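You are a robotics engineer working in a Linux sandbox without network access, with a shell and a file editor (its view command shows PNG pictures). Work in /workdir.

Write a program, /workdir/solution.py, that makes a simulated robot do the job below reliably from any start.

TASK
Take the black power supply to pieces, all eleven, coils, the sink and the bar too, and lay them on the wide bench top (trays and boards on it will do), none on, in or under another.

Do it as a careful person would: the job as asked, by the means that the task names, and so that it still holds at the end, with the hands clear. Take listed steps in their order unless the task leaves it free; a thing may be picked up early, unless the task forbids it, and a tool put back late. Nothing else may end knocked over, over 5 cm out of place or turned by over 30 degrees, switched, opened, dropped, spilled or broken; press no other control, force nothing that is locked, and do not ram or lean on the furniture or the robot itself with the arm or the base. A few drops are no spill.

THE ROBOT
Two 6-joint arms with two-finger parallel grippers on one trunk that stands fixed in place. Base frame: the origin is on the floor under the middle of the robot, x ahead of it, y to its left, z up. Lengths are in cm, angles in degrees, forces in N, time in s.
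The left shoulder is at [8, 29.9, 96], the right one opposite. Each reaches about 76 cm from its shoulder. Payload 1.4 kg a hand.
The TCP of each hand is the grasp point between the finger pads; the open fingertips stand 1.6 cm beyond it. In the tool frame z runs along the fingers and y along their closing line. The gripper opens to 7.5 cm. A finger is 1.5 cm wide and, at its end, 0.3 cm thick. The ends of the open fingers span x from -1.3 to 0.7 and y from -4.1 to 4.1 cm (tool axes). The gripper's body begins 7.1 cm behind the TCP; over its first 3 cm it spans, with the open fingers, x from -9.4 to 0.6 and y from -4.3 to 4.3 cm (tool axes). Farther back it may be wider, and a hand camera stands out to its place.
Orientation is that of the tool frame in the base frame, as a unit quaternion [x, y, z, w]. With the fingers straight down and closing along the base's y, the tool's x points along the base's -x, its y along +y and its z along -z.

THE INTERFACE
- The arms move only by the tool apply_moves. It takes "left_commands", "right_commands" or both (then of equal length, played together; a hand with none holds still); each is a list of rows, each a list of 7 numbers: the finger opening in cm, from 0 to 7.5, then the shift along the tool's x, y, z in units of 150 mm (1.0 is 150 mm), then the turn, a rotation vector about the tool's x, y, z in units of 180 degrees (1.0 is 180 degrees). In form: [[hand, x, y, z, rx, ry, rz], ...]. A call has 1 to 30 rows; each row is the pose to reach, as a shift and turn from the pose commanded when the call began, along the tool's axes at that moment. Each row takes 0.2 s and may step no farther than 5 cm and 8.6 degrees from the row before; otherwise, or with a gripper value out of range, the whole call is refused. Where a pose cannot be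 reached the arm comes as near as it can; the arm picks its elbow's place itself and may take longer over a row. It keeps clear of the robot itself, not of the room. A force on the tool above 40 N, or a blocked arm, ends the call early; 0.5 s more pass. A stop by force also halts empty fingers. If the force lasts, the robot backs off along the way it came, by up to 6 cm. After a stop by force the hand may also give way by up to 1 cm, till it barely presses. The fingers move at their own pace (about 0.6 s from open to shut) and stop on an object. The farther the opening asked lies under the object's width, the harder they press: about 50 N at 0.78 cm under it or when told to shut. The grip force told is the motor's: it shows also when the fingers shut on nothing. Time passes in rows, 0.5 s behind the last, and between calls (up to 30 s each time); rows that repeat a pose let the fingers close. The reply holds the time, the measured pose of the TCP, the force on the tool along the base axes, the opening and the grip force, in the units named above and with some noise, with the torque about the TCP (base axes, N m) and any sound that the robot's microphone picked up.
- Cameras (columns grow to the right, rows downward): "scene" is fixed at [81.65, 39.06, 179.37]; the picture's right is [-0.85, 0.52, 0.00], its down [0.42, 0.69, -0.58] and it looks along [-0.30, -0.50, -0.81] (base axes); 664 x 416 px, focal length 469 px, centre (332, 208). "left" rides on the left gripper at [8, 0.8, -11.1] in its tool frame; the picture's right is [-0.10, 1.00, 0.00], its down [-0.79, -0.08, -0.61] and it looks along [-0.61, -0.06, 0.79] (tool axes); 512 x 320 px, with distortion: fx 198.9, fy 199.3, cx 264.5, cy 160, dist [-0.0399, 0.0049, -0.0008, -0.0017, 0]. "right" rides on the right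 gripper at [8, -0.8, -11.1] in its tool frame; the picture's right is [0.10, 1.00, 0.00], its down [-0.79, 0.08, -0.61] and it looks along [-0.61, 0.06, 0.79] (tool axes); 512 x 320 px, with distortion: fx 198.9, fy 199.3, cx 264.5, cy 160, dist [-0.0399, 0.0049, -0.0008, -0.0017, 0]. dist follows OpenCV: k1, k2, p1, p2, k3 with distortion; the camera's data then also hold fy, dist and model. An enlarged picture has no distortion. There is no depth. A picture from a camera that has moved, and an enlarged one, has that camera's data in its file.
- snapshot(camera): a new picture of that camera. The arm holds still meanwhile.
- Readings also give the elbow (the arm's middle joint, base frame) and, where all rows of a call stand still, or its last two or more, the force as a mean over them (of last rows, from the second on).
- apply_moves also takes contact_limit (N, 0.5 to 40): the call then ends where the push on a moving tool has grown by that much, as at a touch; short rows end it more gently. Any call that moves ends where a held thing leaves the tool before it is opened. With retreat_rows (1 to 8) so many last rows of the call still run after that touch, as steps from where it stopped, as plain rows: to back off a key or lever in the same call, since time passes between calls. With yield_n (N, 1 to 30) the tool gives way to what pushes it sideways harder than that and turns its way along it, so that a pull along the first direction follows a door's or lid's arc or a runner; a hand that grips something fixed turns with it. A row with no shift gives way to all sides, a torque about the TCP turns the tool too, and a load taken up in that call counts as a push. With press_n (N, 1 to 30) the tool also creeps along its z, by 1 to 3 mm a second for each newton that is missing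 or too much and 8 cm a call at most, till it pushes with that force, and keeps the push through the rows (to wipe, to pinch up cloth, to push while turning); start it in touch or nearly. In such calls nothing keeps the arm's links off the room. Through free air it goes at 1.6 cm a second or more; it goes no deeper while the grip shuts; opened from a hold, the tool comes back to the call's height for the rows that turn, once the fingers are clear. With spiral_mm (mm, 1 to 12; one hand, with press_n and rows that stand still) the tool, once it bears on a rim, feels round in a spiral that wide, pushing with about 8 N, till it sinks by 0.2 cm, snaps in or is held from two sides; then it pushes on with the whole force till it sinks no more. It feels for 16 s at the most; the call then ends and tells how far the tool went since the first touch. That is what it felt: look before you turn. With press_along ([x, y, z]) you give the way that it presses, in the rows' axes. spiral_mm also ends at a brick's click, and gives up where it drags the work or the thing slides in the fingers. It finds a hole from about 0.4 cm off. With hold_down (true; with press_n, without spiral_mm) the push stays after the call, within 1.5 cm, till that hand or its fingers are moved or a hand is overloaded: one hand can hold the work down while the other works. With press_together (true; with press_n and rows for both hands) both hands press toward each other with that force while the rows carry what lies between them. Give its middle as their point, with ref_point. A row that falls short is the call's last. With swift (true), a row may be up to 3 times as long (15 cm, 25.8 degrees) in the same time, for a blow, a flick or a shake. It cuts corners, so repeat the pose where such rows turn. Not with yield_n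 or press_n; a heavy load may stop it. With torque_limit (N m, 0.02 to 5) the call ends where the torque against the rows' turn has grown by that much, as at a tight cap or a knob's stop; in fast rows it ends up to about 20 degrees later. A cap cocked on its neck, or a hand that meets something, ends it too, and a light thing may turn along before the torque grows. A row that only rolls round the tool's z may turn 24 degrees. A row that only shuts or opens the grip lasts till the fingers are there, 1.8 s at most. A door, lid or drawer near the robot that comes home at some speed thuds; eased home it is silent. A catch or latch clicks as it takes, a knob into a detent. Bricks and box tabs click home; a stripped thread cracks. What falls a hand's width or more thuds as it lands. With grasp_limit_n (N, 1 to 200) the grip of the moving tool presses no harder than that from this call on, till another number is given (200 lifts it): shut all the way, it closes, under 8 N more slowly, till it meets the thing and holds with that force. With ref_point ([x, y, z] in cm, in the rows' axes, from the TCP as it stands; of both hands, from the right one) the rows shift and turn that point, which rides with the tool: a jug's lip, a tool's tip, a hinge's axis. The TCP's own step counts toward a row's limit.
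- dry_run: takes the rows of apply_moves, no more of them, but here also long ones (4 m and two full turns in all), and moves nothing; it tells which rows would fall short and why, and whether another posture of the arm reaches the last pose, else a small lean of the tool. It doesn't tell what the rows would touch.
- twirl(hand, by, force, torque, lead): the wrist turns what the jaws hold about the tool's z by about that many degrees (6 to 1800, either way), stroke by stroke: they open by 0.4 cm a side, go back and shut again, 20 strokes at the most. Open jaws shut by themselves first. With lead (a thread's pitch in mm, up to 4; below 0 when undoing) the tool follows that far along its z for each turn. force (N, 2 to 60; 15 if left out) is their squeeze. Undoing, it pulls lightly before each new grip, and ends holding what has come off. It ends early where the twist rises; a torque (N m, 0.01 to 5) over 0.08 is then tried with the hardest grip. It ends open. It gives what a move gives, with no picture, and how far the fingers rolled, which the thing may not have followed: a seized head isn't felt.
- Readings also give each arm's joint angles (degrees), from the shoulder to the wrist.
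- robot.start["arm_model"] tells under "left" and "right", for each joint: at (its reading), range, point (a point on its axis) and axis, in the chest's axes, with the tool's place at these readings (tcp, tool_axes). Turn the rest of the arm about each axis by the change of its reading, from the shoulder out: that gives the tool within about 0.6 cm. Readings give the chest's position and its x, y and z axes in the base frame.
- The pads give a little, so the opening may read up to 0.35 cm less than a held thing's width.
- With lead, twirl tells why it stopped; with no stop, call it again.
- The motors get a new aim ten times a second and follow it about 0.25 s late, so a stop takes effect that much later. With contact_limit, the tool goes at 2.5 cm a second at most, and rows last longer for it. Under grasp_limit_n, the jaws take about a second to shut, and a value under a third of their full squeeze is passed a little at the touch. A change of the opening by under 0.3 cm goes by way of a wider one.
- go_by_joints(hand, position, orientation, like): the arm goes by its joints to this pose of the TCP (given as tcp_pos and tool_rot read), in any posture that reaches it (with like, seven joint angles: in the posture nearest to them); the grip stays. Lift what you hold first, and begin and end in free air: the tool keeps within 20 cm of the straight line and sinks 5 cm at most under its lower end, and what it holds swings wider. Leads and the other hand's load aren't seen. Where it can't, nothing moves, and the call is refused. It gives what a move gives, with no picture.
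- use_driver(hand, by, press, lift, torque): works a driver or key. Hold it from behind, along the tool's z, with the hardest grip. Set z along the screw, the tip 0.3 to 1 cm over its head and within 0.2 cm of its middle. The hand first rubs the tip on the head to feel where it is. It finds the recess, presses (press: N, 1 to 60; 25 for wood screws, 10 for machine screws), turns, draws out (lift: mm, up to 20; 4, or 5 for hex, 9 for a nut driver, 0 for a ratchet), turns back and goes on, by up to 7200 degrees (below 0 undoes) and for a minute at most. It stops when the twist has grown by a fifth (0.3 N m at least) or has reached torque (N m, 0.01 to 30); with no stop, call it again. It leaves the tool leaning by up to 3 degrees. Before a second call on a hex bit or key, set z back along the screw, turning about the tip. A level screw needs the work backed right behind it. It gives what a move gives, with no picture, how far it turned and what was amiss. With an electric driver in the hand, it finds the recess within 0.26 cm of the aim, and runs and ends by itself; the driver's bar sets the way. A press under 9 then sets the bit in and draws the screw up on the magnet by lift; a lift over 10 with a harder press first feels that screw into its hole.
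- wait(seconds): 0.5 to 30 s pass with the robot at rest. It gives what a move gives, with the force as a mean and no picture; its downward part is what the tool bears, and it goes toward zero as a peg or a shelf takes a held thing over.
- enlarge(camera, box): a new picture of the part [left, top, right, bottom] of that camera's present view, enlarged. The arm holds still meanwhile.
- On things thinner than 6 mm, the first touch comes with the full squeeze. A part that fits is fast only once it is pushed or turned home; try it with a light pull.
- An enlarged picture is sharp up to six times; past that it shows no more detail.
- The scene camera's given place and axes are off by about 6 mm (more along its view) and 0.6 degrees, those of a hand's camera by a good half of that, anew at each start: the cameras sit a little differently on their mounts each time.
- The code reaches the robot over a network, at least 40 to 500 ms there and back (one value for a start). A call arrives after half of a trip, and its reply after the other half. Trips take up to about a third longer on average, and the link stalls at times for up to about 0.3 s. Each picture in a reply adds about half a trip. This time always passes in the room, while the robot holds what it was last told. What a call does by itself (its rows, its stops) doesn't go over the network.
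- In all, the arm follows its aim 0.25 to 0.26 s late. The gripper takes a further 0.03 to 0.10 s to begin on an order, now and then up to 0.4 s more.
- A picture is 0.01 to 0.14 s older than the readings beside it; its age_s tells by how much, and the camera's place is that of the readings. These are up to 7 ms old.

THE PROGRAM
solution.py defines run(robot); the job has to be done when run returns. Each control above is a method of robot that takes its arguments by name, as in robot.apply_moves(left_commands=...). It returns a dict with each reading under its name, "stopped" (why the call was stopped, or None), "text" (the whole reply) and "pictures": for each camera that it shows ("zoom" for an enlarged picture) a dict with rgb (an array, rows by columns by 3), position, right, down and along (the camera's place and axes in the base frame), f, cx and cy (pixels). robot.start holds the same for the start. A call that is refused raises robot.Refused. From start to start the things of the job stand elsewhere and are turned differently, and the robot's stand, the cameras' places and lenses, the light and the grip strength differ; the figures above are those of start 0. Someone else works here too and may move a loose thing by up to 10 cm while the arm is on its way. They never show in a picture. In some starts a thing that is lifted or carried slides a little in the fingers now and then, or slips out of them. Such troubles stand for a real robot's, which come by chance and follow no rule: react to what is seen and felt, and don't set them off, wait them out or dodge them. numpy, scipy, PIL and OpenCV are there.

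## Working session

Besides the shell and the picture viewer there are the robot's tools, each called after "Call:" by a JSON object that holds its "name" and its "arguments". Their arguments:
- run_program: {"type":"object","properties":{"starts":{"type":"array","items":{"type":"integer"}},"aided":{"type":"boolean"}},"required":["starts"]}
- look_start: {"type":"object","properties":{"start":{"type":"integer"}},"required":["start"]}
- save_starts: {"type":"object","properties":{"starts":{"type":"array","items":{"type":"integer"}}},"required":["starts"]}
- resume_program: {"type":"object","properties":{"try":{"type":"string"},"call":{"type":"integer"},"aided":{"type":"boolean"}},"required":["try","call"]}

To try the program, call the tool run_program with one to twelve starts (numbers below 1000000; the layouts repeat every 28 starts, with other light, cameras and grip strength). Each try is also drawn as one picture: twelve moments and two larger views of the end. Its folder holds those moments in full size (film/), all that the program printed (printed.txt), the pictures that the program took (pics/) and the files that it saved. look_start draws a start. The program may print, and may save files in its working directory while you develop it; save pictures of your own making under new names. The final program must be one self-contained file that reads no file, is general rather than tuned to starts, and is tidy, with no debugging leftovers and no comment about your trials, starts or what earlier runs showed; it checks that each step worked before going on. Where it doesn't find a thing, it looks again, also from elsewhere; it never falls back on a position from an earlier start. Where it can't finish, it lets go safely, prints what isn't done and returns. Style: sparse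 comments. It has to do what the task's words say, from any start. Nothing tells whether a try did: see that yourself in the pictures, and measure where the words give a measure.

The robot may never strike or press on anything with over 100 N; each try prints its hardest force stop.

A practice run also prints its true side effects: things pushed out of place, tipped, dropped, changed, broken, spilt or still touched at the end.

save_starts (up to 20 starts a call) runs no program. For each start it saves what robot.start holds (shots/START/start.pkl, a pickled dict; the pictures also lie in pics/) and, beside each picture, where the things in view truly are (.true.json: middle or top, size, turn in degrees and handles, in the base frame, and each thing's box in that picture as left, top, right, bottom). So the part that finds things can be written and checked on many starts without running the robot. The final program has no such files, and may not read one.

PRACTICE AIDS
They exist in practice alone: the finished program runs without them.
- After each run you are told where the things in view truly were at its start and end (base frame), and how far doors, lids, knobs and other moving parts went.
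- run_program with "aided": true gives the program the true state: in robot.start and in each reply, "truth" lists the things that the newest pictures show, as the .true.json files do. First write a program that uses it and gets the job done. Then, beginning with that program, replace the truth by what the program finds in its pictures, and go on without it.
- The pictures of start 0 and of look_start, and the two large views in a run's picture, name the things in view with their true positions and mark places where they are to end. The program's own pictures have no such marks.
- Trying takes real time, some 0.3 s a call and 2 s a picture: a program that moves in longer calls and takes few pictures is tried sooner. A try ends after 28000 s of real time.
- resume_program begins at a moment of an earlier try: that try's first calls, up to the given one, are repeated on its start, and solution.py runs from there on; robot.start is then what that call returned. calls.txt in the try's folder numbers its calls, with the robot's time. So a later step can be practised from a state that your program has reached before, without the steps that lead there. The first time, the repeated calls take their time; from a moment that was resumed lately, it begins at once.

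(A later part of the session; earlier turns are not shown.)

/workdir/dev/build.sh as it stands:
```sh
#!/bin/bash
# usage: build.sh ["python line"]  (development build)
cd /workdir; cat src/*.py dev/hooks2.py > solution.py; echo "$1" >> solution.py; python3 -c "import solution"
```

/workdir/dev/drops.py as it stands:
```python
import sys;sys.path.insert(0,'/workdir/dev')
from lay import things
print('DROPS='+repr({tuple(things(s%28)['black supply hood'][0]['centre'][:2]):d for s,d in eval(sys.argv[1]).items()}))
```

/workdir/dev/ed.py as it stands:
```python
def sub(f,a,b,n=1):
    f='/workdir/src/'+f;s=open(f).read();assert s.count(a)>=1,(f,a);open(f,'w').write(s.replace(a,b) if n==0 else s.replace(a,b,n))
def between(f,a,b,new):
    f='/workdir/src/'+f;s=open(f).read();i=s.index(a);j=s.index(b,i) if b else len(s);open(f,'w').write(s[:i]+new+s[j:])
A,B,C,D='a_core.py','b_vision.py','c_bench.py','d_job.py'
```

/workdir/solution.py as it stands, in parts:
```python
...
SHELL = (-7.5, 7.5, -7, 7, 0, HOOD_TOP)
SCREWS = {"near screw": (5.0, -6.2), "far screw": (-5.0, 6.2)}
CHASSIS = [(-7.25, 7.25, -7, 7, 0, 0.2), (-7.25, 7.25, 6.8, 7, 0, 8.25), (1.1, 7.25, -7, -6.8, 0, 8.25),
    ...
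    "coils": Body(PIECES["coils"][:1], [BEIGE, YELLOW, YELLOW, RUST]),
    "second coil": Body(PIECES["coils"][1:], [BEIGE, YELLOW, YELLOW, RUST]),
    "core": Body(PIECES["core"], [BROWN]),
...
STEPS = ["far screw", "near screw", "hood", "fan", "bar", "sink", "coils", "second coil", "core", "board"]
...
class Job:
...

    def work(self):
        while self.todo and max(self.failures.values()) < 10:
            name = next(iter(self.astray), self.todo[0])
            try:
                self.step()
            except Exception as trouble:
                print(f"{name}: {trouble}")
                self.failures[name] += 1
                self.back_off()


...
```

```bash
cd /workdir && for d in runs/034_start*; do echo "== $d"; grep -E "TROUBLE|recover|Error|pressed again|renewed|miss |>> " $d/printed.txt | grep -v "heard: pop" | cut -c1-170; done; echo; grep -h " held " runs/034*/printed.txt | cut -c1-110
```

```text
== runs/034_start212
== runs/034_start213
== runs/034_start214
[155 232] ===== recover [ 53.34  13.95 -98.72] ['near screw'] wall 295
== runs/034_start215
== runs/034_start216
== runs/034_start217
== runs/034_start218
== runs/034_start219
[252 431] >> stopped in row 23 (left hand): the held thing left the tool; the commanded pose is now the measured one
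[252 431] TROUBLE it slipped ['step:2000', 'take_out:1677', 'lay:1505', 'check_hold:1334'] w 0.01 0.0
[255 436] miss left True 0.21 0.7
[256 437] renewed False [-0.04 -0.   -0.17]
[259 444] miss right True 0.59 1.3
[260 444] renewed False [-0.18  0.07  0.03]
[260 444] ===== recover [ 43.05   1.82 -98.01] ['sink'] wall 583
== runs/034_start220
== runs/034_start221
== runs/034_start222
== runs/034_start223

[193 302] held [-0.14  0.08  0.19] [-0.13  0.11 -0.25] [ 0.3 -1.4 11.8] -4.419805392556029
[343 561] held [-0.06  0.12  0.26] [ 0.02  0.   -0.31] [-1.1  0.2 13.4] -5.93859829512698
[190 324] held [-0.03  0.16  0.21] [-0.07  0.31 -0.22] [ 1.2 -0.7 11.1] -6.325178012485637
[341 609] held [-0.11  0.13  0.28] [ 0.01 -0.05 -0.25] [-3.7 -4.1 17.4] -7.725298319167919
[212 330] held [-0.05 -0.02  0.19] [-0.15  0.11 -0.3 ] [-0.4 -1.5 12.7] -9.211686757954908
[376 609] held [-0.22  0.04  0.31] [-0.27 -0.04 -0.22] [-4.6 -3.6 14.1] -8.961707758251691
[182 293] held [-0.33  0.13  0.13] [-0.37  0.16 -0.28] [-2.3 -0.7 12.9] -5.246561431601293
[330 555] held [-0.17 -0.01  0.29] [-0.07 -0.31 -0.19] [-1.8 -2.7 14.6] -6.997248468642056
[204 286] held [-0.08  0.16  0.19] [-0.19  0.26 -0.24] [ 1.1 -1.1 13.3] -6.631848808647149
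[358 530] held [-0.15  0.07  0.29] [-0.08 -0.16 -0.3 ] [-4.6 -4.  17.3] -7.885600339759037
[212 307] held [-0.12  0.17  0.17] [-0.14  0.22 -0.27] [-0.6 -0.8 11.9] -6.254522596448268
[361 552] held [-0.16  0.07  0.26] [-0.06 -0.06 -0.31] [-3.5 -3.4 15.7] -7.669516560810791
[193 274] held [-0.2   0.26  0.23] [-0.24  0.33 -0.33] [-0.8 -1.6 13.6] -8.460235475090215
[346 515] held [-0.2   0.03  0.32] [-0.17 -0.15 -0.2 ] [-2.5 -2.7 13.8] -8.759691925562066
[191 322] held [-0.24  0.18  0.16] [-0.36  0.26 -0.12] [-0.6 -1.2 12.4] -5.213529056063237
[252 431] >> stopped in row 23 (left hand): the held thing left the tool; the commanded pose is now the measur
[290 503] held [-0.21  0.2   0.23] [-0.26  0.26 -0.07] [-1.1 -2.5 11.8] -5.2183084384350735
[372 651] held [-0.21  0.09  0.26] [-0.01  0.06 -0.22] [-3.5 -1.3 15.6] -6.822446371236339
[192 287] held [-0.17  0.19  0.24] [-0.19  0.13 -0.09] [-1.  -0.5 11. ] -5.074070363799564
[340 528] held [-0.28  0.1   0.35] [-0.17 -0.15 -0.12] [-2.  -2.  14.8] -6.8000675787042155
[216 309] held [-0.14  0.23  0.12] [-0.19  0.22 -0.19] [ 0.2 -1.2 12.6] -6.024202709370073
[367 546] held [0.03 0.09 0.22] [ 0.25 -0.04 -0.3 ] [-2.3 -1.8 14.7] -7.3905674225479885
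[179 336] held [-0.16  0.26  0.19] [-0.24  0.36 -0.13] [-0.7 -1.5 12.9] -5.3835220649245485
[327 639] held [-0.23  0.11  0.32] [-0.03  0.01 -0.18] [-0.6 -1.5 14.3] -7.049393728532465
[188 308] held [-0.1   0.08  0.19] [-0.19  0.15 -0.15] [-1.  -1.9 11.9] -5.188319945125684
[347 595] held [-0.25 -0.01  0.35] [-0.09 -0.18 -0.15] [-1.4 -3.  15.5] -6.85763839633961
```

```bash
cd /workdir && grep -H "sight" runs/034*/printed.txt runs/032*/printed.txt runs/030*/printed.txt runs/026*/printed.txt | awk '{for(i=1;i<=NF;i++) if($i=="surprise" && $(i+1)>24) print}' | cut -c6-130 | head -90
```

```text
034_start212/printed.txt:[349 567] sight l score 0.43 share 0.52 surprise 25.3 [ 0.62 -0.22 -0.05]
034_start213/printed.txt:[347 616] sight l score 0.44 share 0.53 surprise 34.4 [ 0.72 -0.23  0.04]
034_start214/printed.txt:[382 615] sight l score 0.43 share 0.62 surprise 34.4 [ 0.59 -0.5  -0.22]
034_start215/printed.txt:[336 561] sight l score 0.43 share 0.52 surprise 29.0 [ 0.64 -0.25  0.01]
034_start216/printed.txt:[364 536] sight l score 0.45 share 0.65 surprise 36.1 [ 0.58 -0.52 -0.18]
034_start217/printed.txt:[367 558] sight l score 0.48 share 0.66 surprise 46.2 [ 0.66 -0.46 -0.15]
034_start218/printed.txt:[352 521] sight l score 0.42 share 0.52 surprise 35.7 [ 0.77 -0.21  0.01]
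034_start219/printed.txt:[378 658] sight l score 0.42 share 0.61 surprise 32.2 [ 0.57 -0.47 -0.25]
034_start220/printed.txt:[346 534] sight l score 0.45 share 0.60 surprise 29.8 [ 0.56 -0.39 -0.17]
034_start222/printed.txt:[333 646] sight l score 0.43 share 0.61 surprise 43.7 [ 0.66 -0.55 -0.21]
032_start207/printed.txt:[26 33] sight l score 0.79 share 0.75 surprise 29.1 [-0.56  0.31 -0.  ]
032_start207/printed.txt:[183 304] sight l score 0.50 share 0.67 surprise 32.4 [ 0.72 -0.12  0.36]
032_start207/printed.txt:[339 592] sight l score 0.56 share 0.66 surprise 80.3 [-0.49  0.21  0.19]
032_start210/printed.txt:[360 572] sight l score 0.44 share 0.59 surprise 29.5 [ 0.38 -0.41 -0.14]
030_start110/printed.txt:[588 1211] sight l score 0.40 share 0.50 surprise 28.9 [ 0.21 -0.21  0.01]
030_start111/printed.txt:[321 631] sight l score 0.57 share 0.71 surprise 36.6 [ 0.14 -0.34  0.11]
030_start111/printed.txt:[331 649] sight r score 0.45 share 0.61 surprise 24.9 [0.19 0.19 0.19]
030_start111/printed.txt:[526 1012] sight l score 0.44 share 0.59 surprise 42.2 [ 0.59 -0.56 -0.34]
030_start112/printed.txt:[470 962] sight l score 0.45 share 0.57 surprise 28.4 [ 0.41 -0.48 -0.21]
030_start113/printed.txt:[459 799] sight l score 0.43 share 0.60 surprise 35.4 [ 0.58 -0.51 -0.15]
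026_start101/printed.txt:[366 634] sight l score 0.44 share 0.62 surprise 30.4 [ 0.51 -0.39 -0.25]
026_start102/printed.txt:[368 608] sight l score 0.58 share 0.63 surprise 28.2 [ 0.45 -0.34  0.09]
026_start103/printed.txt:[338 555] sight l score 0.46 share 0.58 surprise 31.9 [ 0.41 -0.44 -0.13]
026_start104/printed.txt:[446 816] sight l score 0.44 share 0.51 surprise 46.1 [ 0.9  -0.19 -0.  ]
026_start105/printed.txt:[375 693] sight l score 0.47 share 0.59 surprise 32.2 [ 0.25 -0.4  -0.15]
```

```bash
cd /workdir && python3 - <<'E'
import sys;sys.path.insert(0,'dev')
from ed import *
between(D,'''    def work(self):''',None,'''    def attempt(self, action):
        name = next(iter(self.astray), (self.todo or STEPS)[0])
        try:
            action()
            return True
        except Exception as trouble:
            print(f"{name}: {trouble}")
            self.failures[name] += 1
            return False

    def take_clear(self):
        return any(self.attempt(self.back_off) for _ in range(3))

    def work(self):
        while self.todo and max(self.failures.values()) < 10:
            if not self.attempt(self.step) and not self.take_clear():
                return


def run(robot):
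    job = Job(robot)
    job.work()
    if job.missing:
        job.astray, job.missing, job.failures = job.missing, {}, dict.fromkeys(STEPS, 0)
        job.work()
    left = ["taking the hands clear"] * (not job.take_clear()) + job.todo + list(job.missing)
    print("Not done: " + ", ".join(left) if left else "Done.")
''')
import numpy as np
r=np.random.default_rng(5)
names=["far screw","near screw","hood","fan","bar","sink","coils","second coil","core","board"]
pool=list(r.permutation(names*2+["fan","bar","sink","coils"]))
d={}
for s in range(224,236):
    d[s]={}
    while len(d[s])<2 and pool:
        n=next((p for p in pool if p not in d[s]),None)
        if n is None: break
        pool.remove(n);d[s][str(n)]=int(r.integers(2,8) if n=='second coil' else r.integers(2,24))
print(d);open('dev/d35.txt','w').write(repr(d))
E
dev/build.sh "LIMIT=2400;$(python3 dev/drops.py "$(cat dev/d35.txt)")" && tail -1 solution.py | cut -c1-300
```

```text
{224: {'core': 21, 'coils': 19}, 225: {'near screw': 20, 'fan': 4}, 226: {'board': 10, 'coils': 15}, 227: {'second coil': 4, 'near screw': 16}, 228: {'second coil': 6, 'board': 16}, 229: {'hood': 3, 'sink': 23}, 230: {'coils': 14, 'hood': 21}, 231: {'bar': 7, 'fan': 9}, 232: {'sink': 21, 'far screw': 6}, 233: {'fan': 3, 'far screw': 10}, 234: {'sink': 16, 'bar': 4}, 235: {'bar': 21, 'core': 9}}
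LIMIT=2400;DROPS={(49.2, 18.3): {'core': 21, 'coils': 19}, (43.9, 5.4): {'near screw': 20, 'fan': 4}, (45.1, 5.7): {'board': 10, 'coils': 15}, (44.4, -4.1): {'second coil': 4, 'near screw': 16}, (34.6, 15.9): {'second coil': 6, 'board': 16}, (40.2, 12.9): {'hood': 3, 'sink': 23}, (47.5, 5.8): {'coil
```

Call:
{"name": "run_program", "arguments": {"starts": [224,225,226,227,228,229,230,231,232,233,234,235], "aided": true}}

```text
start 224: the program ran to its end; ended at 871 s after 486 calls; force stops 0; side effects: none; picture: runs/035_start224/film.png
truly, at the start (base frame, cm): wide bench top top [55.0, -7.0, 76.0], turned -90.0 degrees; black supply chassis middle [49.2, 18.3, 80.1], turned -46.0 degrees; dusty supply fan middle [43.1, 16.6, 80.2], turned -46.0 degrees; black supply hood middle [49.2, 18.3, 81.4], turned -46.0 degrees; brass hood screw middle [50.1, 26.2, 84.9], turned -46.0 degrees; dust brush middle [65.0, 28.0, 76.8], turned -86.0 degrees; thumb screw middle [69.2, 10.0, 84.9], turned -90.0 degrees
truly, at the end (base frame, cm): wide bench top top [55.0, -7.0, 76.0], turned -90.0 degrees; black supply chassis middle [43.2, 3.2, 80.1], turned -99.0 degrees; supply circuit board middle [44.3, 25.0, 77.9], turned -39.0 degrees; comb heat sink middle [54.5, 43.8, 78.4], turned -59.0 degrees; dusty supply fan middle [51.6, 51.4, 80.0], turned -39.0 degrees; leaved steel core middle [44.3, 15.2, 78.5], turned -70.0 degrees; taped choke coil middle [46.6, 42.8, 77.8], turned -22.0 degrees; taped choke coil middle [39.5, 43.9, 77.2], turned 71.0 degrees; leaved steel bar middle [43.6, 47.8, 76.6], turned -19.0 degrees; black supply hood middle [45.9, -54.2, 81.1], turned 180.0 degrees; brass hood screw middle [43.4, 53.1,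 77.1], turned 0.0 degrees; copper coil middle [65.2, -31.0, 77.8], turned -125.0 degrees; choke core middle [65.6, -29.7, 77.8], turned -125.0 degrees; choke core middle [66.5, -39.2, 77.8], turned -70.0 degrees; scrap scale tare button middle [65.4, 46.0, 77.9], slid to -0.0 (shut 0.0, open 0.2); copper coil middle [66.5, -37.9, 77.8], turned -70.0 degrees
truly, parts that move: scrap scale tare button slides from 0 (shut) to 2 (open) mm: -0 at the start, -0 to -0 on the way, -0 at the end; supply fan wheel turns from 0 (shut) to 360 (open) degrees: 0 at the start, 0 to 0 on the way, 0 at the end; supply rocker switch turns from -11 (shut) to 11 (open) degrees: -11 at the start, -11 to -11 on the way, -11 at the end
50 surprise 4.5 [ 0.07 -0.16 -0.02]
[466 831] sight l score 0.43 share 0.48 surprise 42.5 [ 0.83 -0.23 -0.02]
[473 842] >> heard: pop
[473 842] pull 1.1696353253644531 1.6425965403861795 [-0.3  0.1 -2. ] 3.57
[477 854] lay board [44. 25. 79.] turn [-0.  0. 60.]
[479 861] down [-0.05  0.11 -0.01] [ 1.2 -1.6  1.6] 3.57
[483 866] register board 2.42 [ 0.15 -0.3   0.  ]
Done.
[486 871] end wall 1217

start 225: the program ran to its end; ended at 693 s after 434 calls; force stops 0; side effects: none; picture: runs/035_start225/film.png
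truly, at the start (base frame, cm): wide bench top top [45.0, -7.0, 76.0], turned -90.0 degrees; black supply chassis middle [43.9, 5.4, 80.1], turned -91.0 degrees; dusty supply fan middle [38.5, 8.5, 80.2], turned -91.0 degrees; black supply hood middle [43.9, 5.4, 81.4], turned -91.0 degrees; brass hood screw middle [50.2, 10.2, 84.9], turned -91.0 degrees; brass hood screw middle [37.6, 0.6, 84.9], turned -91.0 degrees; thumb screw middle [59.2, 10.0, 84.9], turned -90.0 degrees; choke core middle [55.6, -29.7, 77.8], turned -125.0 degrees; copper coil middle [55.2, -31.0, 77.8], turned -125.0 degrees; copper coil middle [56.6, -28.9, 77.8], turned -125.0 degrees; pliers middle [60.4, -17.8, 76.8], turned -15.0 degrees; dust brush middle [55.0, 28.0, 76.8], turned -86.0 degrees; steel yoke middle [58.1, -31.5, 77.8], turned -125.0 degrees; copper coil middle [56.5, -37.9, 77.8], turned -70.0 degrees; choke core middle [56.5, -39.2, 77.8], turned -70.0 degrees; supply hood middle [65.0, 5.0, 80.4], turned -90.0 degrees
truly, at the end (base frame, cm): wide bench top top [45.0, -7.0, 76.0], turned -90.0 degrees; black supply chassis middle [40.8, 2.7, 80.1], turned -100.0 degrees; supply circuit board middle [39.0, 23.2, 77.9], turned -31.0 degrees; dusty supply fan middle [44.9, 43.2, 77.2], turned -33.0 degrees; leaved steel core middle [47.2, 32.5, 78.5], turned -21.0 degrees; taped choke coil middle [33.6, 44.4, 77.8], turned -92.0 degrees; taped choke coil middle [36.8, 38.1, 77.8], turned -102.0 degrees; black supply hood middle [38.8, -55.7, 81.1], turned -178.0 degrees; brass hood screw middle [40.4, 51.0, 77.1], turned -1.0 degrees; brass hood screw middle [35.3, 15.9, 76.7], turned -146.0 degrees; copper coil middle [55.2, -31.0, 77.8], turned -125.0 degrees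; choke core middle [56.5, -39.2, 77.8], turned -70.0 degrees; copper coil middle [56.5, -37.9, 77.8], turned -70.0 degrees; choke core middle [55.6, -29.7, 77.8], turned -125.0 degrees; copper coil middle [57.3, -40.2, 77.8], turned -70.0 degrees; copper coil middle [56.6, -28.9, 77.8], turned -125.0 degrees
truly, parts that move: scrap scale tare button slides from 0 (shut) to 2 (open) mm: -0 at the start, -0 to -0 on the way, -0 at the end; supply rocker switch turns from -11 (shut) to 11 (open) degrees: -11 at the start, -11 to -11 on the way, -11 at the end; supply fan wheel turns from 0 (shut) to 360 (open) degrees: 0 at the start, 0 to 0 on the way, 0 at the end
prise 28.5 [ 0.52 -0.49 -0.21]
[420 663] pull 2.631978665812497 0.12683704868801726 [ -0.5  -1.3 -11.1] 3.53
[421 664] >> heard: pop
[421 664] pull 1.348885088057827 2.5651296412727618 [-0.3  0.1 -2.4] 3.53
[425 676] lay board [40.   23.   79.11] turn [-0. -0. 70.]
[427 682] down [ 0.1  -0.13  0.02] [-0.2 -0.6  2.7] 3.53
[431 688] register board 2.27 [ 0.  -0.3  0. ]
Done.
[434 693] end wall 843

start 226: the program ran to its end; ended at 873 s after 490 calls; force stops 0; side effects: none; picture: runs/035_start226/film.png
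truly, at the start (base frame, cm): wide bench top top [50.0, -2.0, 76.0], turned -90.0 degrees; black supply chassis middle [45.1, 5.7, 80.1], turned -43.0 degrees; dusty supply fan middle [39.2, 3.7, 80.2], turned -43.0 degrees; black supply hood middle [45.1, 5.7, 81.4], turned -43.0 degrees; brass hood screw middle [45.7, 13.7, 84.9], turned -43.0 degrees; brass hood screw middle [44.6, -2.2, 84.9], turned -43.0 degrees; dust brush middle [60.0, 33.0, 76.8], turned -86.0 degrees; supply hood middle [70.0, 10.0, 80.4], turned -90.0 degrees; choke core middle [60.6, -24.7, 77.8], turned -125.0 degrees; copper coil middle [60.2, -26.0, 77.8], turned -125.0 degrees; copper coil middle [61.6, -23.9, 77.8], turned -125.0 degrees; pliers middle [65.4, -12.8, 76.8], turned -15.0 degrees; dead supply board middle [69.5, 10.0, 79.2], turned -90.0 degrees; sponge middle [69.0, 22.0, 77.6]
truly, at the end (base frame, cm): wide bench top top [50.0, -2.0, 76.0], turned -90.0 degrees; black supply chassis middle [42.2, 2.7, 80.1], turned -97.0 degrees; supply circuit board middle [40.5, 21.3, 77.9], turned -24.0 degrees; dusty supply fan middle [51.8, 47.9, 80.0], turned -37.0 degrees; taped choke coil middle [38.3, 41.8, 77.8], turned -33.0 degrees; taped choke coil middle [46.8, 41.7, 77.8], turned -49.0 degrees; black supply hood middle [41.2, -54.8, 81.1], turned -178.0 degrees; brass hood screw middle [48.4, 54.5, 77.1], turned 21.0 degrees; choke core middle [61.5, -34.2, 77.8], turned -70.0 degrees; copper coil middle [61.5, -32.9, 77.8], turned -70.0 degrees; dust brush middle [60.0, 33.0, 76.8], turned -86.0 degrees; copper coil middle [60.2, -26.0, 77.8], turned -125.0 degrees; copper coil middle [62.3, -35.2, 77.8], turned -70.0 degrees; choke core middle [60.6, -24.7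, 77.8], turned -125.0 degrees; scrap scale tare button middle [60.4, 51.0, 77.9], slid to -0.0 (shut 0.0, open 0.2); copper coil middle [61.6, -23.9, 77.8], turned -125.0 degrees
truly, parts that move: scrap scale tare button slides from 0 (shut) to 2 (open) mm: -0 at the start, -0 to -0 on the way, -0 at the end; supply fan wheel turns from 0 (shut) to 360 (open) degrees: 0 at the start, 0 to 0 on the way, 0 at the end; supply rocker switch turns from -11 (shut) to 11 (open) degrees: -11 at the start, -11 to -11 on the way, -11 at the end
  ] close [ 1.    0.07 -0.07] up [0.07 0.   1.  ] 3.2 4.6
[471 841] sight l score 0.45 share 0.57 surprise 13.6 [-0.25  0.13  0.02]
[480 854] free [0. 0. 0.] 1.08603416689985 [ 1.   0.4 -2.6] 3.17
[481 856] lay board [40.   21.   78.56] turn [ 3.24 -2.62 59.97]
[483 862] down [ 0.04 -0.03  0.19] [-0.5  1.1  1.2] 3.17
[487 867] register board 2.74 [ 0.   -0.15  0.  ]
Done.
[490 873] end wall 1159

start 227: the program ran to its end; ended at 932 s after 555 calls; force stops 0; side effects: none; picture: runs/035_start227/film.png
truly, at the start (base frame, cm): black supply chassis middle [44.4, -4.1, 80.1], turned -34.0 degrees; dusty supply fan middle [38.9, -7.0, 80.2], turned -34.0 degrees; black supply hood middle [44.4, -4.1, 81.4], turned -34.0 degrees; brass hood screw middle [43.7, 3.9, 84.9], turned -34.0 degrees; brass hood screw middle [45.1, -12.0, 84.9], turned -34.0 degrees; choke core middle [60.6, -29.7, 77.8], turned -125.0 degrees; copper coil middle [60.2, -31.0, 77.8], turned -125.0 degrees; copper coil middle [61.6, -28.9, 77.8], turned -125.0 degrees; thumb screw middle [64.2, 10.0, 84.9], turned -90.0 degrees; pliers middle [65.4, -17.8, 76.8], turned -15.0 degrees; copper coil middle [61.5, -37.9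, 77.8], turned -70.0 degrees
truly, at the end (base frame, cm): wide bench top top [50.0, -7.0, 76.0], turned -90.0 degrees; black supply chassis middle [40.1, -0.2, 80.1], turned -94.0 degrees; supply circuit board middle [42.8, 18.0, 77.9], turned -56.0 degrees; dusty supply fan middle [52.1, 44.0, 80.0], turned -37.0 degrees; leaved steel core middle [52.0, 36.7, 78.5], turned -28.0 degrees; taped choke coil middle [45.7, 41.6, 77.8], turned -37.0 degrees; black supply hood middle [41.3, -56.1, 81.1], turned -88.0 degrees; brass hood screw middle [46.3, 50.0, 77.1], turned 1.0 degrees; brass hood screw middle [38.4, 9.3, 77.1], turned 130.0 degrees; copper coil middle [60.2, -31.0, 77.8], turned -125.0 degrees; choke core middle [61.5, -39.2, 77.8], turned -70.0 degrees; choke core middle [60.6, -29.7, 77.8], turned -125.0 degrees; copper coil middle [61.5, -37.9, 77.8], turned -70.0 degrees; scrap scale tare button middle [60.4, 46.0, 77.9], slid to -0.0 (shut 0.0, open 0.2); copper coil middle [62.3, -40.2, 77.8], turned -70.0 degrees; copper coil middle [61.6, -28.9, 77.8], turned -125.0 degrees
truly, parts that move: scrap scale tare button slides from 0 (shut) to 2 (open) mm: -0 at the start, -0 to -0 on the way, -0 at the end; supply rocker switch turns from -11 (shut) to 11 (open) degrees: -11 at the start, -11 to -11 on the way, -11 at the end; supply fan wheel turns from 0 (shut) to 360 (open) degrees: 0 at the start, 0 to 0 on the way, 0 at the end
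-0.04  0.24]
[540 899] >> heard: snap
[541 902] pull 2.616058158683856 0.16561733427738545 [ 0.7 -0.3 -9.2] 3.57
[542 904] >> heard: pop
[542 904] pull 1.4207063287999517 2.5659047672354376 [ 0.5 -0.6 -2.6] 3.57
[546 914] lay board [43.   18.   79.17] turn [-0.  0. 40.]
[548 920] down [-0.11  0.01  0.02] [-0.8  0.1  2.5] 3.57
[552 926] register board 2.28 [0. 0. 0.]
Done.
[555 932] end wall 1160

start 228: the program ran to its end; ended at 924 s after 482 calls; force stops 0; side effects: none; picture: runs/035_start228/film.png
truly, at the start (base frame, cm): wide bench top top [45.0, -12.0, 76.0], turned -90.0 degrees; black supply chassis middle [34.6, 15.9, 80.1], turned -77.0 degrees; dusty supply fan middle [28.6, 17.6, 80.2], turned -77.0 degrees; black supply hood middle [34.6, 15.9, 81.4], turned -77.0 degrees; brass hood screw middle [39.5, 22.2, 84.9], turned -77.0 degrees; brass hood screw middle [29.7, 9.7, 84.9], turned -77.0 degrees; dust brush middle [55.0, 23.0, 76.8], turned -86.0 degrees; thumb screw middle [59.2, 5.0, 84.9], turned -90.0 degrees; scrap scale tare button middle [55.4, 41.0, 77.9], slid to -0.0 (shut 0.0, open 0.2); sleeved loom middle [63.9, 24.6, 76.8]; mended supply connector middle [62.5, 31.0, 76.5], turned 0.0 degrees; start bridge middle [62.5, 33.0, 76.5], turned 0.0 degrees; supply rocker switch middle [67.4, 21.6, 80.6], turned to -11.0 degrees (shut -11.0, open 11.0); sponge middle [64.4, 12.9, 77.6]; supply fan wheel middle [69.3, 28.9, 80.3], turned to 0.0 degrees (shut 0.0, open 360.0); supply hood middle [65.0, 0.0, 80.4], turned -90.0 degrees
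truly, at the end (base frame, cm): wide bench top top [45.0, -12.0, 76.0], turned -90.0 degrees; black supply chassis middle [42.7, 0.5, 80.1], turned -98.0 degrees; supply circuit board middle [34.0, 16.2, 77.9], turned -15.0 degrees; comb heat sink middle [41.3, 43.8, 78.4], turned -109.0 degrees; dusty supply fan middle [47.2, 45.4, 80.0], turned -69.0 degrees; leaved steel core middle [37.0, 40.9, 78.5], turned -29.0 degrees; taped choke coil middle [30.6, 43.9, 77.8], turned -9.0 degrees; taped choke coil middle [44.0, 39.2, 77.8], turned -100.0 degrees; black supply hood middle [36.6, -57.2, 81.1], turned -179.0 degrees; brass hood screw middle [41.4, 48.1, 77.1], turned 85.0 degrees; brass hood screw middle [36.1, 48.2, 77.1], turned -169.0 degrees; copper coil middle [55.2, -36.0, 77.8], turned -125.0 degrees; choke core middle [55.5, -34.7, 77.8], turned -125.0 degrees; copper coil middle [56.6, -33.9, 77.8], turned -125.0 degrees; copper coil middle [56.5, -42.9, 77.8], turned -70.0 degrees; choke core middle [56.5, -44.2, 77.8], turned -70.0 degrees
truly, parts that move: scrap scale tare button slides from 0 (shut) to 2 (open) mm: -0 at the start, -0 to -0 on the way, -0 at the end; supply rocker switch turns from -11 (shut) to 11 (open) degrees: -11 at the start, -11 to -11 on the way, -11 at the end; supply fan wheel turns from 0 (shut) to 360 (open) degrees: 0 at the start, 0 to 0 on the way, 0 at the end
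-1.  ] close [ 0.91  0.41 -0.05] up [0.01 0.08 1.  ] 3.2 4.6
[464 890] sight l score 0.46 share 0.60 surprise 2.1 [-0.    0.   -0.01]
[472 903] free [0. 0. 0.] 0.715741427141694 [-0.3  1.2 -2. ] 3.19
[473 906] lay board [33.   16.   78.51] turn [ 4.78  1.32 49.97]
[475 912] down [0.04 0.02 0.15] [-0.9 -1.   2.3] 3.18
[479 918] register board 2.70 [-0.15  0.    0.  ]
Done.
[482 924] end wall 1160

start 229: the program ran to its end; ended at 743 s after 441 calls; force stops 0; side effects: none; picture: runs/035_start229/film.png
truly, at the start (base frame, cm): wide bench top top [50.0, -12.0, 76.0], turned -90.0 degrees; black supply chassis middle [40.2, 12.9, 80.1], turned -94.0 degrees; dusty supply fan middle [34.9, 16.3, 80.2], turned -94.0 degrees; black supply hood middle [40.2, 12.9, 81.4], turned -94.0 degrees; brass hood screw middle [46.7, 17.4, 84.9], turned -94.0 degrees; brass hood screw middle [33.6, 8.4, 84.9], turned -94.0 degrees; dust brush middle [60.0, 23.0, 76.8], turned -86.0 degrees; thumb screw middle [64.2, 5.0, 84.9], turned -90.0 degrees
truly, at the end (base frame, cm): wide bench top top [50.0, -12.0, 76.0], turned -90.0 degrees; black supply chassis middle [41.2, 3.8, 80.1], turned -98.0 degrees; supply circuit board middle [35.0, 23.9, 77.9], turned -90.0 degrees; comb heat sink middle [42.7, 14.9, 78.4], turned -104.0 degrees; dusty supply fan middle [36.1, 48.7, 80.0], turned 0.0 degrees; leaved steel core middle [48.4, 38.1, 78.5], turned -21.0 degrees; taped choke coil middle [42.9, 41.7, 77.8], turned -30.0 degrees; taped choke coil middle [36.8, 44.2, 77.8], turned -80.0 degrees; leaved steel bar middle [48.4, 44.1, 76.6], turned -41.0 degrees; black supply hood middle [42.0, -56.9, 81.1], turned 179.0 degrees; brass hood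 screw middle [49.6, 49.0, 77.1], turned -29.0 degrees; brass hood screw middle [43.3, 48.1, 77.1], turned 179.0 degrees; copper coil middle [60.2, -36.0, 77.8], turned -125.0 degrees; choke core middle [60.6, -34.7, 77.8], turned -125.0 degrees; scrap scale tare button middle [60.4, 41.0, 77.9], slid to -0.0 (shut 0.0, open 0.2); choke core middle [61.5, -44.2, 77.8], turned -70.0 degrees
truly, parts that move: scrap scale tare button slides from 0 (shut) to 2 (open) mm: -0 at the start, -0 to -0 on the way, -0 at the end; supply rocker switch turns from -11 (shut) to 11 (open) degrees: -11 at the start, -11 to -11 on the way, -11 at the end
urprise 26.1 [ 0.5  -0.4  -0.17]
[427 711] pull 2.6020609085624926 0.19820770245367214 [ 1.  -1.2 -9.5] 3.55
[428 713] >> heard: pop
[428 713] pull 0.9428520630321344 3.055239423972779 [ 0.1  0.2 -1.9] 3.55
[432 725] lay board [35.   24.   79.11] turn [ 0. -0. 10.]
[434 732] down [ 0.04 -0.01  0.13] [-1.3 -0.6  1.6] 3.55
[438 737] register board 2.23 [-0.6 -0.3  0. ]
Done.
[441 743] end wall 941

start 230: the program ran to its end; ended at 1465 s after 713 calls; force stops 0; side effects: st hood is still touched; picture: runs/035_start230/film.png
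truly, at the start (base frame, cm): wide bench top top [50.0, -7.0, 76.0], turned -90.0 degrees; black supply chassis middle [47.5, 5.8, 80.1], turned -73.0 degrees; supply circuit board middle [49.4, 6.4, 78.7], turned -73.0 degrees; dusty supply fan middle [41.4, 7.0, 80.2], turned -73.0 degrees; black supply hood middle [47.5, 5.8, 81.4], turned -73.0 degrees; brass hood screw middle [52.0, 12.4, 84.9], turned -73.0 degrees; brass hood screw middle [43.1, -0.8, 84.9], turned -73.0 degrees; thumb screw middle [64.2, 10.0, 84.9], turned -90.0 degrees; dust brush middle [60.0, 28.0, 76.8], turned -86.0 degrees; choke core middle [60.6, -29.7, 77.8], turned -125.0 degrees; pliers middle [65.4, -17.8, 76.8], turned -15.0 degrees; copper coil middle [60.2, -31.0, 77.8], turned -125.0 degrees; copper coil middle [61.6, -28.9, 77.8], turned -125.0 degrees; steel yoke middle [63.1, -31.5, 77.8], turned -125.0 degrees; copper coil middle [61.5, -37.9, 77.8], turned -70.0 degrees
truly, at the end (base frame, cm): wide bench top top [50.0, -7.0, 76.0], turned -90.0 degrees; black supply chassis middle [42.5, 4.0, 80.1], turned -96.0 degrees; supply circuit board middle [41.6, 21.0, 77.9], turned -46.0 degrees; dusty supply fan middle [40.0, 48.4, 80.0], turned -27.0 degrees; leaved steel core middle [42.9, -66.2, 77.9], turned 7.0 degrees; taped choke coil middle [35.6, 31.2, 77.2], turned 56.0 degrees; black supply hood middle [22.9, -35.6, 76.4], turned 117.0 degrees; brass hood screw middle [43.8, 52.6, 77.1], turned 76.0 degrees; brass hood screw middle [48.4, 49.9, 77.1], turned -175.0 degrees; copper coil middle [60.2, -31.0, 77.8], turned -125.0 degrees; choke core middle [61.5, -39.2, 77.8], turned -70.0 degrees; choke core middle [60.6, -29.7, 77.8], turned -125.0 degrees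; copper coil middle [61.5, -37.9, 77.8], turned -70.0 degrees; copper coil middle [62.3, -40.2, 77.8], turned -70.0 degrees; copper coil middle [61.6, -28.9, 77.8], turned -125.0 degrees; dust brush middle [60.0, 28.0, 76.8], turned -86.0 degrees
truly, parts that move: scrap scale tare button slides from 0 (shut) to 2 (open) mm: -0 at the start, -0 to -0 on the way, -0 at the end; supply rocker switch turns from -11 (shut) to 11 (open) degrees: -11 at the start, -11 to -11 on the way, -11 at the end; supply fan wheel turns from 0 (shut) to 360 (open) degrees: 0 at the start, 0 to 0 on the way, 0 at the end
99 86.63] [ 0.38 -0.92 -0.08]
[699 1396] seek hood right [32.5  -7.02 79.  ] 13 -0.12 [40.81  2.08 84.7 ] [0.34 0.08 0.94]
[705 1420] seek hood right [ 32.77 -22.61  79.  ] 13 -0.28 [ 18.76 -28.21  83.7 ] [-0.01 -1.    0.07]
[711 1444] seek hood right [ 50.77 -22.61  79.  ] 13 -0.41 [ 65.28 -15.2   85.52] [ 0.2  -0.47  0.86]
[711 1444] TROUBLE put off hood
Not done: hood
[713 1464] end wall 2063

start 231: the program ran to its end; ended at 877 s after 509 calls; force stops 1, the hardest at 40 N; side effects: none; picture: runs/035_start231/film.png
truly, at the start (base frame, cm): wide bench top top [45.0, 3.0, 76.0], turned -90.0 degrees; black supply chassis middle [40.8, 10.0, 80.1], turned -77.0 degrees; dusty supply fan middle [34.8, 11.7, 80.2], turned -77.0 degrees; black supply hood middle [40.8, 10.0, 81.4], turned -77.0 degrees; brass hood screw middle [45.7, 16.3, 84.9], turned -77.0 degrees; brass hood screw middle [35.9, 3.8, 84.9], turned -77.0 degrees; thumb screw middle [59.2, 20.0, 84.9], turned -90.0 degrees; choke core middle [55.6, -19.7, 77.8], turned -125.0 degrees; copper coil middle [55.2, -21.0, 77.8], turned -125.0 degrees; copper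 coil middle [56.6, -18.9, 77.8], turned -125.0 degrees; pliers middle [60.4, -7.8, 76.8], turned -15.0 degrees; supply hood middle [65.0, 15.0, 80.4], turned -90.0 degrees; dust brush middle [55.0, 38.0, 76.8], turned -86.0 degrees; steel yoke middle [58.1, -21.5, 77.8], turned -125.0 degrees; copper coil middle [56.5, -27.9, 77.8], turned -70.0 degrees; dead supply board middle [64.5, 15.0, 79.2], turned -90.0 degrees
truly, at the end (base frame, cm): wide bench top top [45.0, 3.0, 76.0], turned -90.0 degrees; black supply chassis middle [41.7, 5.0, 80.1], turned -102.0 degrees; supply circuit board middle [36.3, 21.2, 77.9], turned -22.0 degrees; comb heat sink middle [47.2, 53.2, 78.4], turned -35.0 degrees; dusty supply fan middle [47.5, 35.7, 77.2], turned -80.0 degrees; leaved steel core middle [34.0, 63.2, 78.5], turned 16.0 degrees; taped choke coil middle [39.1, 50.8, 77.8], turned -95.0 degrees; taped choke coil middle [44.8, 58.9, 77.8], turned -54.0 degrees; black supply hood middle [40.3, -49.7, 81.1], turned -171.0 degrees; brass hood screw middle [39.8, 55.6, 77.1], turned 138.0 degrees; brass hood screw middle [37.5, 59.7, 76.6], turned 124.0 degrees; dust brush middle [55.1, 38.0, 76.8], turned -86.0 degrees; choke core middle [56.5, -29.2, 77.8], turned -70.0 degrees; copper coil middle [56.5, -27.9, 77.8], turned -70.0 degrees; copper coil middle [57.3, -30.2, 77.8], turned -70.0 degrees; copper coil middle [55.2, -21.0, 77.8], turned -125.0 degrees
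truly, parts that move: scrap scale tare button slides from 0 (shut) to 2 (open) mm: -0 at the start, -0 to -0 on the way, -0 at the end; supply fan wheel turns from 0 (shut) to 360 (open) degrees: 0 at the start, 0 to 0 on the way, 0 at the end; supply rocker switch turns from -11 (shut) to 11 (open) degrees: -11 at the start, -11 to -11 on the way, -11 at the end
se 34.6 [ 0.62 -0.45 -0.23]
[495 846] pull 2.6758905214903734 0.12560034813587606 [  2.3  -1.4 -11.3] 3.58
[496 848] >> heard: pop
[496 848] pull 0.8342894702996944 3.1747719862644175 [ 0.3 -0.1 -1.4] 3.58
[500 859] lay board [36.   21.   79.09] turn [-0. -0. 80.]
[502 866] down [-0.1   0.07  0.11] [-0.3 -0.8  2.4] 3.58
[506 872] register board 2.74 [ 0.  -0.3  0. ]
Done.
[509 877] end wall 1116

start 232: the program ran to its end; ended at 970 s after 561 calls; force stops 1, the hardest at 40 N; side effects: none; picture: runs/035_start232/film.png
truly, at the start (base frame, cm): wide bench top top [60.0, -2.0, 76.0], turned -90.0 degrees; black supply chassis middle [50.9, 13.9, 80.1], turned -40.0 degrees; dusty supply fan middle [45.0, 11.6, 80.2], turned -40.0 degrees; black supply hood middle [50.9, 13.9, 81.4], turned -40.0 degrees; brass hood screw middle [51.0, 21.8, 84.9], turned -40.0 degrees; brass hood screw middle [50.7, 5.9, 84.9], turned -40.0 degrees
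truly, at the end (base frame, cm): wide bench top top [60.0, -2.0, 76.0], turned -90.0 degrees; black supply chassis middle [48.2, 3.8, 80.1], turned -103.0 degrees; supply circuit board middle [49.5, 18.0, 77.9], turned 166.0 degrees; leaved steel core middle [58.9, 41.3, 78.5], turned -85.0 degrees; black supply hood middle [52.5, -52.7, 81.1], turned -175.0 degrees; brass hood screw middle [47.6, 59.5, 76.7], turned 50.0 degrees
truly, parts that move: supply rocker switch turns from -11 (shut) to 11 (open) degrees: -11 at the start, -11 to -11 on the way, -11 at the end; supply fan wheel turns from 0 (shut) to 360 (open) degrees: 0 at the start, 0 to 0 on the way, 0 at the end; scrap scale tare button slides from 0 (shut) to 2 (open) mm: -0 at the start, -0 to -0 on the way, -0 at the end
ise 27.5 [ 0.56 -0.39 -0.12]
[547 936] pull 2.5066459578620055 0.31833298224321993 [-0.6  1.  -9.3] 3.54
[548 938] >> heard: pop
[548 938] pull 0.9816669016986452 3.076150465628004 [ 3.5 -2.9 -2. ] 3.54
[552 950] lay board [48.   19.   78.75] turn [ -0.   0. -90.]
[554 958] down [ 0.1   0.03 -0.02] [ 0.4 -0.5  0.5] 3.54
[558 963] register board 2.81 [0.3  0.15 0.  ]
Done.
[561 970] end wall 1219

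start 233: the program ran to its end; ended at 1658 s after 970 calls; force stops 0; side effects: none; picture: runs/035_start233/film.png
truly, at the start (base frame, cm): wide bench top top [60.0, -2.0, 76.0], turned -90.0 degrees; black supply chassis middle [52.4, 22.4, 80.1], turned -116.0 degrees; dusty supply fan middle [48.8, 27.5, 80.2], turned -116.0 degrees; black supply hood middle [52.4, 22.4, 81.4], turned -116.0 degrees; brass hood screw middle [60.2, 24.1, 84.9], turned -116.0 degrees; brass hood screw middle [44.7, 20.7, 84.9], turned -116.0 degrees
truly, at the end (base frame, cm): wide bench top top [60.0, -2.0, 76.0], turned -90.0 degrees; black supply chassis middle [48.8, 4.4, 80.1], turned -100.0 degrees; supply circuit board middle [48.3, 26.7, 77.9], turned -1.0 degrees; dusty supply fan middle [48.3, 15.9, 77.7], turned -83.0 degrees; leaved steel core middle [58.9, 48.5, 78.5], turned -33.0 degrees; black supply hood middle [51.3, -47.3, 81.1], turned 179.0 degrees; brass hood screw middle [51.9, 21.0, 76.7], turned -85.0 degrees; brass hood screw middle [46.3, 56.5, 77.1], turned -180.0 degrees; thumb screw middle [74.2, 15.0, 84.9], turned -90.0 degrees; board screw middle [75.8, 4.8, 76.6], turned -90.0 degrees; supply hood middle [80.0, 10.0, 80.4], turned -90.0 degrees; board screw middle [75.8, 15.2, 76.6], turned -90.0 degrees; dead supply board middle [79.5, 10.0, 79.2], turned -90.0 degrees; dead power supply middle [79.5, 10.0, 80.1], turned -90.0 degrees; dust brush middle [70.0, 33.0, 76.8], turned -86.0 degrees; thumb screw middle [85.8, 5.0, 84.9], turned -90.0 degrees
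truly, parts that move: scrap scale tare button slides from 0 (shut) to 2 (open) mm: -0 at the start, -0 to -0 on the way, -0 at the end; supply rocker switch turns from -11 (shut) to 11 (open) degrees: -11 at the start, -11 to -11 on the way, -11 at the end; supply fan wheel turns from 0 (shut) to 360 (open) degrees: 0 at the start, 0 to 0 on the way, 0 at the end
.06  0.19 -0.16]
[966 1655] sight l score 0.29 share 0.82 surprise 1.3 [ 0.08 -0.01  0.07]
[969 1657] sight l score 0.31 share 0.86 surprise 4.1 [ 0.15 -0.16  0.05]
[970 1657] seek far screw left [56.7   8.12 85.26] 4 -0.06 [57.22  8.27 85.32] [-0.66  0.67  0.33]
[970 1657] push far screw [-6.54  3.8   9.98] [-3.54  9.    9.98] [ 0.35  0.61 -0.71]
[971 1657] TROUBLE time
[971 1657] end wall 2408

start 234: the program ran to its end; ended at 773 s after 472 calls; force stops 0; side effects: none; picture: runs/035_start234/film.png
truly, at the start (base frame, cm): wide bench top top [50.0, 3.0, 76.0], turned -90.0 degrees; black supply chassis middle [39.7, 1.1, 80.1], turned -64.0 degrees; dusty supply fan middle [33.4, 1.4, 80.2], turned -64.0 degrees; black supply hood middle [39.7, 1.1, 81.4], turned -64.0 degrees; brass hood screw middle [43.1, 8.3, 84.9], turned -64.0 degrees; brass hood screw middle [36.3, -6.1, 84.9], turned -64.0 degrees; choke core middle [60.6, -19.7, 77.8], turned -125.0 degrees; copper coil middle [60.2, -21.0, 77.8], turned -125.0 degrees; copper coil middle [61.6, -18.9, 77.8], turned -125.0 degrees; steel yoke middle [63.1, -21.5, 77.8], turned -125.0 degrees; pliers middle [65.4, -7.8, 76.8], turned -15.0 degrees; copper coil middle [61.5, -27.9, 77.8], turned -70.0 degrees; choke core middle [61.5, -29.2, 77.8], turned -70.0 degrees; copper coil middle [62.3, -30.2,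 77.8], turned -70.0 degrees
truly, at the end (base frame, cm): 
truly, parts that move: scrap scale tare button slides from 0 (shut) to 2 (open) mm: -0 at the start, -0 to -0 on the way, -0 at the end; supply fan wheel turns from 0 (shut) to 360 (open) degrees: 0 at the start, 0 to 0 on the way, 0 at the end; supply rocker switch turns from -11 (shut) to 11 (open) degrees: -11 at the start, -11 to -11 on the way, -11 at the end
prise 7.6 [ 0.24 -0.17  0.01]
[454 737] sight l score 0.44 share 0.57 surprise 25.3 [ 0.37 -0.45 -0.18]
[459 745] >> heard: pop
[459 745] pull 1.4617747077641496 1.3213035744935553 [-1.3  1.  -1.8] 3.54
[463 756] lay board [37.   21.   79.19] turn [-0. -0. 10.]
[465 762] down [-0.04  0.12  0.05] [-1.2 -1.1  2.9] 3.55
[469 767] register board 2.31 [ 0.   -0.15  0.  ]
Done.
[472 773] end wall 1018

start 235: the program ran to its end; ended at 814 s after 501 calls; force stops 0; side effects: none; picture: runs/035_start235/film.png
truly, at the start (base frame, cm): wide bench top top [50.0, -2.0, 76.0], turned -90.0 degrees; black supply chassis middle [44.5, 23.5, 80.1], turned -94.0 degrees; supply circuit board middle [46.5, 23.4, 78.7], turned -94.0 degrees; dusty supply fan middle [39.2, 26.8, 80.2], turned -94.0 degrees; black supply hood middle [44.5, 23.5, 81.4], turned -94.0 degrees; brass hood screw middle [51.0, 28.1, 84.9], turned -94.0 degrees; brass hood screw middle [38.0, 18.9, 84.9], turned -94.0 degrees; dust brush middle [60.0, 33.0, 76.8], turned -86.0 degrees; thumb screw middle [64.2, 15.0, 84.9], turned -90.0 degrees
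truly, at the end (base frame, cm): wide bench top top [50.0, -2.0, 76.0], turned -90.0 degrees; black supply chassis middle [42.7, 4.6, 80.1], turned -99.0 degrees; supply circuit board middle [39.5, 26.1, 77.9], turned -30.0 degrees; comb heat sink middle [33.5, 53.9, 78.4], turned -20.0 degrees; dusty supply fan middle [45.5, 52.7, 80.0], turned -41.0 degrees; leaved steel core middle [48.0, 45.4, 78.5], turned -21.0 degrees; taped choke coil middle [41.4, 47.4, 77.8], turned -30.0 degrees; leaved steel bar middle [36.7, 18.5, 76.6], turned -87.0 degrees; black supply hood middle [41.1, -52.0, 81.1], turned 179.0 degrees; brass hood screw middle [39.0, 58.3, 77.1], turned 91.0 degrees; dust brush middle [60.0, 33.0, 76.8], turned -86.0 degrees; choke core middle [61.5, -34.2, 77.8], turned -70.0 degrees; copper coil middle [61.5, -32.9, 77.8], turned -70.0 degrees; copper coil middle [60.2, -26.0, 77.8], turned -125.0 degrees; copper coil middle [62.3, -35.2, 77.8], turned -70.0 degrees; scrap scale tare button middle [60.4, 51.0, 77.9], slid to -0.0 (shut 0.0, open 0.2)
truly, parts that move: scrap scale tare button slides from 0 (shut) to 2 (open) mm: -0 at the start, -0 to -0 on the way, -0 at the end; supply rocker switch turns from -11 (shut) to 11 (open) degrees: -11 at the start, -11 to -11 on the way, -11 at the end; supply fan wheel turns from 0 (shut) to 360 (open) degrees: 0 at the start, 0 to 0 on the way, 0 at the end
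 23.9 [ 0.35 -0.38 -0.17]
[487 784] pull 2.5435185774796594 0.2718310006109874 [  2.1  -1.  -10.7] 3.57
[488 785] >> heard: pop
[488 785] pull 1.1310186010140626 2.9159584653392443 [-0.7 -0.5 -2.2] 3.57
[492 796] lay board [39.   26.   78.85] turn [-0.  0. 70.]
[494 803] down [-0.02  0.11  0.06] [-1.4 -0.8  2.6] 3.57
[498 808] register board 2.63 [ 0.   -0.15  0.  ]
Done.
[501 814] end wall 1059
```

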